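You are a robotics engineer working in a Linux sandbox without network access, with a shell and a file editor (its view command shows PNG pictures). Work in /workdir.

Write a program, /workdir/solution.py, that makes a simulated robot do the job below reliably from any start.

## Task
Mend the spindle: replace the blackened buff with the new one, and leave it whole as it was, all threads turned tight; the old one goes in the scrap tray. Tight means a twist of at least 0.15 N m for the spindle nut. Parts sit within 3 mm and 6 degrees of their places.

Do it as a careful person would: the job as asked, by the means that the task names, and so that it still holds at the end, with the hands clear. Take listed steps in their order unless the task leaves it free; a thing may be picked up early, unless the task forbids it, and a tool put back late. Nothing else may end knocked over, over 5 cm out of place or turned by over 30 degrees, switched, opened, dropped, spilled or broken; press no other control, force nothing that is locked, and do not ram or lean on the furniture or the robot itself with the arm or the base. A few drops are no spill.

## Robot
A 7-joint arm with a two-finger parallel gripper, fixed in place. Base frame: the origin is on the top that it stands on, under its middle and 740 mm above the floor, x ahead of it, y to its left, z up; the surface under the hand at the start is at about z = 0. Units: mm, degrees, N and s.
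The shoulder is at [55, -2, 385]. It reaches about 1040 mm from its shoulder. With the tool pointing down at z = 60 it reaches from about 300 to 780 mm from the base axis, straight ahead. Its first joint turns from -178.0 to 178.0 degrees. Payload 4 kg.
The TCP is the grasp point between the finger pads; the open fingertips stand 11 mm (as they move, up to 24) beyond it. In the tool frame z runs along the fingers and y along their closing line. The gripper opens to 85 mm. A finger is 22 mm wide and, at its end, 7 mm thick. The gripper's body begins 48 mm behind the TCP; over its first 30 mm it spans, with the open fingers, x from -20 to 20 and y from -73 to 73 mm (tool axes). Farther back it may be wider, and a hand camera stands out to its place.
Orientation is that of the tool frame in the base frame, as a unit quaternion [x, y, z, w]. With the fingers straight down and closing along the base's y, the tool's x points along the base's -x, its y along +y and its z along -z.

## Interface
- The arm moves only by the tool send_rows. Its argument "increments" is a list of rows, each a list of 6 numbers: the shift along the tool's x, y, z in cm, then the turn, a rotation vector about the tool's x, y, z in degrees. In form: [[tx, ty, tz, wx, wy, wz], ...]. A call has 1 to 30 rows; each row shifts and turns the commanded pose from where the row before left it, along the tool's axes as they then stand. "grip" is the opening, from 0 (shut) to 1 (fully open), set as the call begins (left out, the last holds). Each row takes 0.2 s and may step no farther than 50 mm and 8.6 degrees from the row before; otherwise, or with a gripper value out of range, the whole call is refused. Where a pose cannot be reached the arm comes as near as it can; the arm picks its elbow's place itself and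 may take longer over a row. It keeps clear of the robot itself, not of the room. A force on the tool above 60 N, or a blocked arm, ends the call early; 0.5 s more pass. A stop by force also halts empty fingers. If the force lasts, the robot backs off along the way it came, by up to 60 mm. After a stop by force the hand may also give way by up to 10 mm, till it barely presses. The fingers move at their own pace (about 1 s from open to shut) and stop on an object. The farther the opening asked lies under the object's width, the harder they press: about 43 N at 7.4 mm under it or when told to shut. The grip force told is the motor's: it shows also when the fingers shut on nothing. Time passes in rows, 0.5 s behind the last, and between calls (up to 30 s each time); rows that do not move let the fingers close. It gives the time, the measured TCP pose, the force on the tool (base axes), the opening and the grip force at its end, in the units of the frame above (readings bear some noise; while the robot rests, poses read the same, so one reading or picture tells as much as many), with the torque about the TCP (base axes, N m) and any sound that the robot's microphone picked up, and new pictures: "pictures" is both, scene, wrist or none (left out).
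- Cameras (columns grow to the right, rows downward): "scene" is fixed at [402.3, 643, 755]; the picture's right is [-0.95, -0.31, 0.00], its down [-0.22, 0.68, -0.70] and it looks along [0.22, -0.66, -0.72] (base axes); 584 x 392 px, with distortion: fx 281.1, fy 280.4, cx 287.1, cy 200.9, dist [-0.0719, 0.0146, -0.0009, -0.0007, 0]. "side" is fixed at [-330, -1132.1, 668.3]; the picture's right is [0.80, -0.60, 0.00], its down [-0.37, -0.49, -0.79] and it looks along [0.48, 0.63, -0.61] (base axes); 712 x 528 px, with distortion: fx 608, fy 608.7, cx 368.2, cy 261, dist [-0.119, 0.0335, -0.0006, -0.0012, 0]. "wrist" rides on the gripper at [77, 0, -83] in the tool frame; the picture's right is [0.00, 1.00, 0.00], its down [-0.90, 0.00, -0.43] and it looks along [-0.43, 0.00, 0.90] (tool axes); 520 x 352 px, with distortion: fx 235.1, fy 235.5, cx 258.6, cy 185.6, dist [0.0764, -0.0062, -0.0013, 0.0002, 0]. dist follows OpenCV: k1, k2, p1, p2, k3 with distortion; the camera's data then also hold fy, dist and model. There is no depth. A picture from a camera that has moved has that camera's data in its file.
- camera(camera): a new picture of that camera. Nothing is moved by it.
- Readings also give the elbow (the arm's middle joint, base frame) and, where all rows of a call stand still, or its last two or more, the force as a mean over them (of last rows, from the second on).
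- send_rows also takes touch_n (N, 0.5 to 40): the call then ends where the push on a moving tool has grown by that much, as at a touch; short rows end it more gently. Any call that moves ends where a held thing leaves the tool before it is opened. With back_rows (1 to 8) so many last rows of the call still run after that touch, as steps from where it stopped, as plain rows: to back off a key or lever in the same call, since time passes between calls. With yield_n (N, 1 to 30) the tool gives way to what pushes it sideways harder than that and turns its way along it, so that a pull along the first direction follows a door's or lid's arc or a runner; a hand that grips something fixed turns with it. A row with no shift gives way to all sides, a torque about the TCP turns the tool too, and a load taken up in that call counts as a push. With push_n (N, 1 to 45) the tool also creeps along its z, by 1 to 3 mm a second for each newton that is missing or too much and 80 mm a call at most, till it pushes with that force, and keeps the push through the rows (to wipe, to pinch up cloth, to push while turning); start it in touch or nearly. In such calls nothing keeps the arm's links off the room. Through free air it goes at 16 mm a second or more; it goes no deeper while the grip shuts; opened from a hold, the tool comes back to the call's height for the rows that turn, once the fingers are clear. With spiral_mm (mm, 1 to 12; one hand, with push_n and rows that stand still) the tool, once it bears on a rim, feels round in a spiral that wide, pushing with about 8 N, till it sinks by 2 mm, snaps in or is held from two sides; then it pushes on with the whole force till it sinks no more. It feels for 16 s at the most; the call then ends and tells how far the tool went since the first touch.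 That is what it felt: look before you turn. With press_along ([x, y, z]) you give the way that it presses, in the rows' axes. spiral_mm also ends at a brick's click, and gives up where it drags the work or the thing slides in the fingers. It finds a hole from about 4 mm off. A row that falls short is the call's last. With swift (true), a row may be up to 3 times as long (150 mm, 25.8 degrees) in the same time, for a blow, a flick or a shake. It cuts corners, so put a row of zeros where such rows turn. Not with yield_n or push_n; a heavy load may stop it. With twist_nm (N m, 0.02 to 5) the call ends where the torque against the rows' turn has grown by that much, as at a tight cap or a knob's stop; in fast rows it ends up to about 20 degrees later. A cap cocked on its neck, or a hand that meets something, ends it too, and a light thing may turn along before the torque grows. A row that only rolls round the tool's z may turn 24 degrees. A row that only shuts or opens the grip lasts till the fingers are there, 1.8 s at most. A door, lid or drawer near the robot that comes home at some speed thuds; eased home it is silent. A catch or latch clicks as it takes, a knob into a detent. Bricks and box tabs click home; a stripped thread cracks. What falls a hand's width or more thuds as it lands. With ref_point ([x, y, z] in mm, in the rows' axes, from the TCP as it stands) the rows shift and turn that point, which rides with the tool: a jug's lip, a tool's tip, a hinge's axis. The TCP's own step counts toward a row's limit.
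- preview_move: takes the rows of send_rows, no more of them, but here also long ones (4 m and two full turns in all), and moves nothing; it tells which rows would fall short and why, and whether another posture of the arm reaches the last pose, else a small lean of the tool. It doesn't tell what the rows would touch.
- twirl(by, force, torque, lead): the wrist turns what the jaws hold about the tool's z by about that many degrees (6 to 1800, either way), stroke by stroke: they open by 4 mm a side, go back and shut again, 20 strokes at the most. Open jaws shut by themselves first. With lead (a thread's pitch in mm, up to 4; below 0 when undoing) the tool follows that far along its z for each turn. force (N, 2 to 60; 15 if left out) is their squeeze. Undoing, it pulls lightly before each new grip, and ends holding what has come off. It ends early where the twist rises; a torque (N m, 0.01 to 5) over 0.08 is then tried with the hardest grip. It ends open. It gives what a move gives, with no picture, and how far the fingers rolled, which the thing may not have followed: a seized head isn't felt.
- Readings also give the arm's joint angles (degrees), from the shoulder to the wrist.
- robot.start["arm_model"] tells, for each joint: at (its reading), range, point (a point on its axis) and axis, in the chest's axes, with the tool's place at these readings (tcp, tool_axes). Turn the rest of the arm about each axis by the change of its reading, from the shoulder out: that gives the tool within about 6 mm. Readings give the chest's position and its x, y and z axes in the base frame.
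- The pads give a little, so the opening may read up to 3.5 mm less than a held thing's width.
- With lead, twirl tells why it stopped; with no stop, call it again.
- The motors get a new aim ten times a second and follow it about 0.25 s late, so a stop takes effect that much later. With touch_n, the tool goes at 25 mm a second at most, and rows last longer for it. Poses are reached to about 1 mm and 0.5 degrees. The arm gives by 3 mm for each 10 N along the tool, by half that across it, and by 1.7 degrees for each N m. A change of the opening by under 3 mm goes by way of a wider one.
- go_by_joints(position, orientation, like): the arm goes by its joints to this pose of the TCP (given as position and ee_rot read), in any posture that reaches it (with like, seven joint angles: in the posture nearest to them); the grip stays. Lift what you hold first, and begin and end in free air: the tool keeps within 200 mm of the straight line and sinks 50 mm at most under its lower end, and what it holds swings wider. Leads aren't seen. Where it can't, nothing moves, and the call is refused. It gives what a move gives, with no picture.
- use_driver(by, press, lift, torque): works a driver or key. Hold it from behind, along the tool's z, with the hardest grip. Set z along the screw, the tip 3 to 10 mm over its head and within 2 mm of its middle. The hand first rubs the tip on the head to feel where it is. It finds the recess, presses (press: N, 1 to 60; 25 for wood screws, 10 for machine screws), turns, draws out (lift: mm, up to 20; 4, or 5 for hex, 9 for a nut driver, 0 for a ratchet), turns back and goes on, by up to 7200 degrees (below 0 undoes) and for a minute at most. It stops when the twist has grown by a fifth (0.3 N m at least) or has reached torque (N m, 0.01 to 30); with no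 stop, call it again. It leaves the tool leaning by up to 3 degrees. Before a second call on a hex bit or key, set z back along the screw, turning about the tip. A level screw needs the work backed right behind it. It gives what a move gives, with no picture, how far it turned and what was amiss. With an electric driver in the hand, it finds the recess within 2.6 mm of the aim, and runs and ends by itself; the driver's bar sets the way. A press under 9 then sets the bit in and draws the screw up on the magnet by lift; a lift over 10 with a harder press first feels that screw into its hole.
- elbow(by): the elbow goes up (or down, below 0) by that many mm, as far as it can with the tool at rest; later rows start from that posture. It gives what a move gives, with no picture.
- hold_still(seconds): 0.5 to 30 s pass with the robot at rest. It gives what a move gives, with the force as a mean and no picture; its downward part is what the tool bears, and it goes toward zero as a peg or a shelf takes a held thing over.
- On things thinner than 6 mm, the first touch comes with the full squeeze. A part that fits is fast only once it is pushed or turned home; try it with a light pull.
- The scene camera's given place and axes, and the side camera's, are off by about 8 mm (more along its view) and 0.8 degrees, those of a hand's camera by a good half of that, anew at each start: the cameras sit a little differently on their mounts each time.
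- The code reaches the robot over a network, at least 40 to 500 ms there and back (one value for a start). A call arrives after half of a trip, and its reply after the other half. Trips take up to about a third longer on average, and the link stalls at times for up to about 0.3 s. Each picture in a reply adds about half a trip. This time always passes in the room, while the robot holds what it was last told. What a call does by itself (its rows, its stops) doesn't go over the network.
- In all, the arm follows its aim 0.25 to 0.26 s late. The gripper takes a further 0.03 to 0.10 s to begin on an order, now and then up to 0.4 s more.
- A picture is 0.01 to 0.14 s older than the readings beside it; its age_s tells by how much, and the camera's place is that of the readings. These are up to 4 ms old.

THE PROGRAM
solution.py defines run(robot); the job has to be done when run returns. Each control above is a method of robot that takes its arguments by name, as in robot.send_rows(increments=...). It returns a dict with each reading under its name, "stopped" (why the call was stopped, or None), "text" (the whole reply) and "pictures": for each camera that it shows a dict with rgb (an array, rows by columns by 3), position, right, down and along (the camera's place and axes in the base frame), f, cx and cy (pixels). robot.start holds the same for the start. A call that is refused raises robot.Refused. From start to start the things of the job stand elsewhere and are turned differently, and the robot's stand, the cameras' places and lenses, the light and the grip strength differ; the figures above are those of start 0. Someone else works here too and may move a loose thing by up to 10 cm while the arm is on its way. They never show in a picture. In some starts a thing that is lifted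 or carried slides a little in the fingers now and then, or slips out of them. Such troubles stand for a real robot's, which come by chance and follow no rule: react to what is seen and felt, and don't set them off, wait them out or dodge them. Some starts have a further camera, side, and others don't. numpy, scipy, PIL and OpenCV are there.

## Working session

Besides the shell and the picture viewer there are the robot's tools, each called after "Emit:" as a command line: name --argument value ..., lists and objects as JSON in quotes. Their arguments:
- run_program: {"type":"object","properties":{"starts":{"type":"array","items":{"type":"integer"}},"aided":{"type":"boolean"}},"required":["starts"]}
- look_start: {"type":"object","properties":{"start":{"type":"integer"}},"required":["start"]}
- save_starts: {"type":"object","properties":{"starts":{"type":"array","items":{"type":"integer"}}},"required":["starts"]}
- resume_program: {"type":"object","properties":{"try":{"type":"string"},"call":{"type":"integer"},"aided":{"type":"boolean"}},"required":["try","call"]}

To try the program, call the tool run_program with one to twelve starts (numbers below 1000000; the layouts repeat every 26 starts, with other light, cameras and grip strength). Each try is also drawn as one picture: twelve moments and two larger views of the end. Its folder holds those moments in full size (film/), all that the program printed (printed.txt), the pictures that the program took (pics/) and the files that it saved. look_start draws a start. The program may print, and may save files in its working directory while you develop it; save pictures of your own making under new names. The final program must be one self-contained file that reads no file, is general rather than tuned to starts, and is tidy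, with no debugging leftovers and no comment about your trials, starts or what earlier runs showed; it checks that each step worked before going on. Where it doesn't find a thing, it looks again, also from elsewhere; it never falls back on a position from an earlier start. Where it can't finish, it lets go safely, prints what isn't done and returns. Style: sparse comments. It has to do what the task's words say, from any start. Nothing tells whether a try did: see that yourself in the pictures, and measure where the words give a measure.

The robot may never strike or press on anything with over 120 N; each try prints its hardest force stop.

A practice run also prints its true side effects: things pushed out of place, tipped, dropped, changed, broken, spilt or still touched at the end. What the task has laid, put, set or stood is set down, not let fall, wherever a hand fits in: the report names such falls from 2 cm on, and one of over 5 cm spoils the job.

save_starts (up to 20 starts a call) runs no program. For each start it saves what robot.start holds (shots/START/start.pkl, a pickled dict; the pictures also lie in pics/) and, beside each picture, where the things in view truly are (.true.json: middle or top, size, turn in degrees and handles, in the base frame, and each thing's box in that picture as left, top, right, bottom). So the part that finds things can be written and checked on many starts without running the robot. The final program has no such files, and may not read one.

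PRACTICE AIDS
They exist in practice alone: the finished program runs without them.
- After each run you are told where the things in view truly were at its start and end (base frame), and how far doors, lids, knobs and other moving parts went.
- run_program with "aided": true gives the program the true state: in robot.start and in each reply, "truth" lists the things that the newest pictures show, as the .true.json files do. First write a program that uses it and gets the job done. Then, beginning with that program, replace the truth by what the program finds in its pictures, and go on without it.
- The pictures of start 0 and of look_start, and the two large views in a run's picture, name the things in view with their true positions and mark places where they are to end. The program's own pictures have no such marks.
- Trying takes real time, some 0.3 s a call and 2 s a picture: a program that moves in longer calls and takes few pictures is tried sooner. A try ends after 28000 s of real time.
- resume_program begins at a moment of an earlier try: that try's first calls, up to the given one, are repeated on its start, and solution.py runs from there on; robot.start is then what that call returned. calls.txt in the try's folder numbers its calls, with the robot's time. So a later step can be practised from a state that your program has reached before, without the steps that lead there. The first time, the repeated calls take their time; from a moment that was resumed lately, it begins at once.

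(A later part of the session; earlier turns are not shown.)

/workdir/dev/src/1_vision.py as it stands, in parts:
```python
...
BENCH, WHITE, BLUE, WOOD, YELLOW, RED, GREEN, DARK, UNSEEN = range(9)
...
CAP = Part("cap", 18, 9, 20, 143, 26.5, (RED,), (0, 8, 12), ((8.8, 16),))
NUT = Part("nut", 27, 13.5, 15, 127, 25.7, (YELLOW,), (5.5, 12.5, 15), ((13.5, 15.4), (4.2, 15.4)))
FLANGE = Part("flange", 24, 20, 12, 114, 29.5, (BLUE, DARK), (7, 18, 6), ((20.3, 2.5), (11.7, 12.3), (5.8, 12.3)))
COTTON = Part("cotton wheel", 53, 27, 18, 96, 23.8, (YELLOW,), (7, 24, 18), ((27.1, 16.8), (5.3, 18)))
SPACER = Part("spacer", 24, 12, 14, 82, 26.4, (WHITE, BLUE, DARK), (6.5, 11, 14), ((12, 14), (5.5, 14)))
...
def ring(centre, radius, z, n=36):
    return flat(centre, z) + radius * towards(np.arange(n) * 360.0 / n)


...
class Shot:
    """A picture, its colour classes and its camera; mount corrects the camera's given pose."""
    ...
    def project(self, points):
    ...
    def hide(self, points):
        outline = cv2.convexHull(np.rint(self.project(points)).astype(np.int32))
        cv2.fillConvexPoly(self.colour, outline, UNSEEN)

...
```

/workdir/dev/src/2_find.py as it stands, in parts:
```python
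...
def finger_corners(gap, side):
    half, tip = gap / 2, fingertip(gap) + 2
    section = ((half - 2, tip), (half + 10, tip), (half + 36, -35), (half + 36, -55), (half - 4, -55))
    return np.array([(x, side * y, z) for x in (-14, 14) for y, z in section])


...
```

View /tmp/a.png

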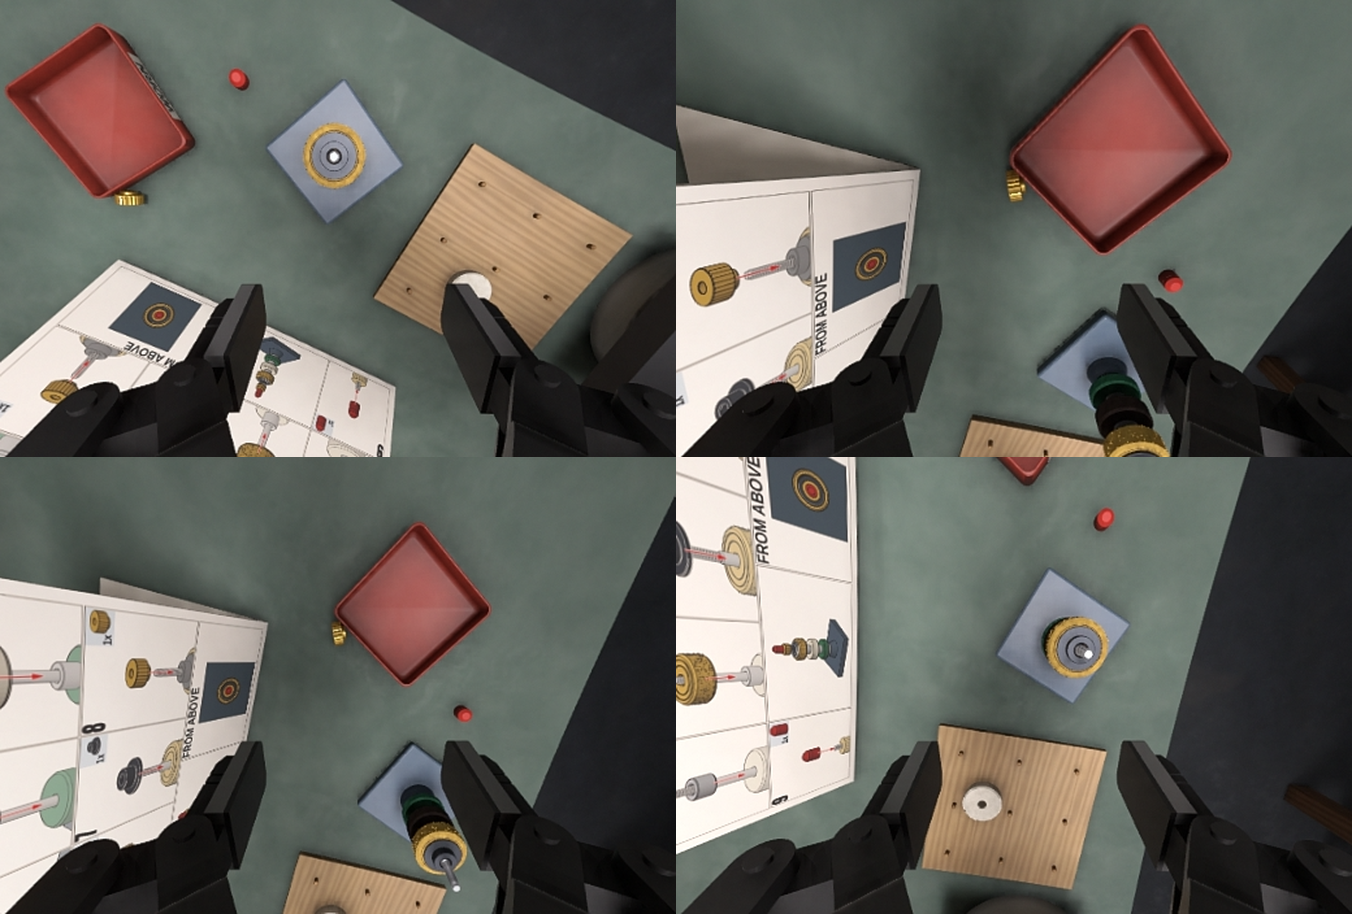

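```bash
cd /workdir/dev; cat > /tmp/tint.py <<'E'
import sys,pickle,glob,time,numpy as np
exec(open('/workdir/dev/src/1_vision.py').read()+open('/workdir/dev/src/2_find.py').read())
np.set_printoptions(precision=2,suppress=True,linewidth=200)
N={'tip cap':CAP,'spindle nut':NUT,'clamp flange':FLANGE,'stitched cotton wheel':COTTON,'wheel spacer':SPACER}
def stat(sh,pts):
    u,v=np.rint(sh.project(pts)).astype(int).T; ok=(u>0)&(u<519)&(v>0)&(v<351)
    ok[ok]&=sh.colour[v[ok],u[ok]]!=UNSEEN
    if ok.mean()<.5: return None
    return np.c_[sh.tint[v[ok],u[ok]],sh.light[v[ok],u[ok]]]
for r in ('012_start0','012_start24','012_start4','012_start8','012_start18'):
    S={}
    for f in sorted(glob.glob(f'/workdir/runs/{r}/w*.pkl')):
        d=pickle.load(open(f,'rb'))
        if d['bench'] is None or d['held']: continue
        sh=Shot(d,d['mount'],d['bench'])
        for side in (-1,1): sh.hide(d['p']+finger_corners(d['gap'],side)@d['R'].T)
        T=d['truth']
        def add(k,pts):
            x=stat(sh,pts)
            if x is not None: S.setdefault(k,[]).append(x)
        if 'spindle stand' in T and d['p'][2]>190: add('plate',ring(T['spindle stand']['centre'],50,12))
        if 'scrap tray' in T and (T.get('blackened buff',{}).get('centre',[0,0,99])[2]>30): add('tray',np.vstack([ring(T['scrap tray']['centre'],q,4) for q in (20,40,55)]))
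        for n,p in N.items():
            if n in T and T[n]['centre'][2]<20 and np.hypot(*(T[n]['centre']-d['p'])[:2])<20: add(p.name,ring(T[n]['centre'],(p.face[0]+p.face[1])/2,p.face[2]))
    print(r)
    for k in ('plate','spacer','flange','tray','cap','nut'):
        if k in S: x=np.vstack(S[k]); print('  ',k.ljust(7),*np.percentile(x,[10,50,90],axis=0).T)
E
python3 /tmp/tint.py
```

```text
012_start0
   plate   [0.04 0.06 0.34] [-0.49  0.16  0.18] [-0.9  -0.3   0.14]
   spacer  [0.12 0.13 0.13] [0.1  0.11 0.11] [-0.13 -0.09 -0.02]
   flange  [0.07 0.08 0.09] [0.15 0.16 0.18] [-1.27 -0.76 -0.5 ]
   cap     [0.99 1.16 1.26] [-0.05 -0.03  0.02] [-1.17 -0.94 -0.7 ]
   nut     [0.35 0.36 0.37] [-0.68 -0.67 -0.66] [-0.11 -0.02  0.12]
012_start24
   plate   [0.03 0.06 0.34] [-0.45  0.16  0.19] [-0.78 -0.41  0.13]
   spacer  [0.12 0.12 0.13] [0.11 0.11 0.11] [0.34 0.39 0.42]
   flange  [0.03 0.08 0.1 ] [0.15 0.17 0.2 ] [-1.97 -0.72 -0.61]
   cap     [0.97 1.14 1.26] [-0.06 -0.01  0.03] [-1.48 -1.18 -0.87]
   nut     [0.36 0.37 0.37] [-0.69 -0.67 -0.66] [0.01 0.18 0.34]
012_start4
   plate   [0.03 0.06 0.34] [-0.41  0.16  0.18] [-0.7  -0.26  0.07]
   spacer  [0.12 0.13 0.13] [0.07 0.09 0.1 ] [0.31 0.47 0.66]
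   flange  [0.01 0.07 0.09] [0.15 0.16 0.21] [-1.56 -0.57 -0.32]
   cap     [0.89 1.05 1.28] [-0.07  0.01  0.05] [-1.15 -0.75 -0.51]
   nut     [0.36 0.37 0.38] [-0.69 -0.68 -0.67] [-0.05 -0.01  0.05]
012_start8
   plate   [0.03 0.06 0.34] [-0.4   0.16  0.19] [-0.9  -0.18  0.01]
   spacer  [0.12 0.13 0.13] [0.09 0.09 0.1 ] [0.32 0.37 0.44]
   flange  [0.03 0.08 0.09] [0.15 0.17 0.23] [-1.75 -0.61 -0.45]
   cap     [0.92 1.11 1.28] [-0.05  0.01  0.04] [-1.31 -0.89 -0.58]
   nut     [0.36 0.37 0.37] [-0.68 -0.67 -0.66] [0.05 0.06 0.12]
012_start18
   plate   [0.03 0.06 0.32] [-0.42  0.17  0.19] [-0.79 -0.22  0.04]
   spacer  [0.12 0.13 0.14] [0.08 0.09 0.09] [-0.33 -0.27 -0.12]
   flange  [0.04 0.09 0.1 ] [0.15 0.17 0.19] [-1.8  -0.67 -0.46]
   cap     [0.94 1.14 1.29] [-0.08 -0.03  0.03] [-1.41 -1.06 -0.67]
   nut     [0.36 0.37 0.38] [-0.71 -0.69 -0.68] [-0.17 -0.02  0.19]
```

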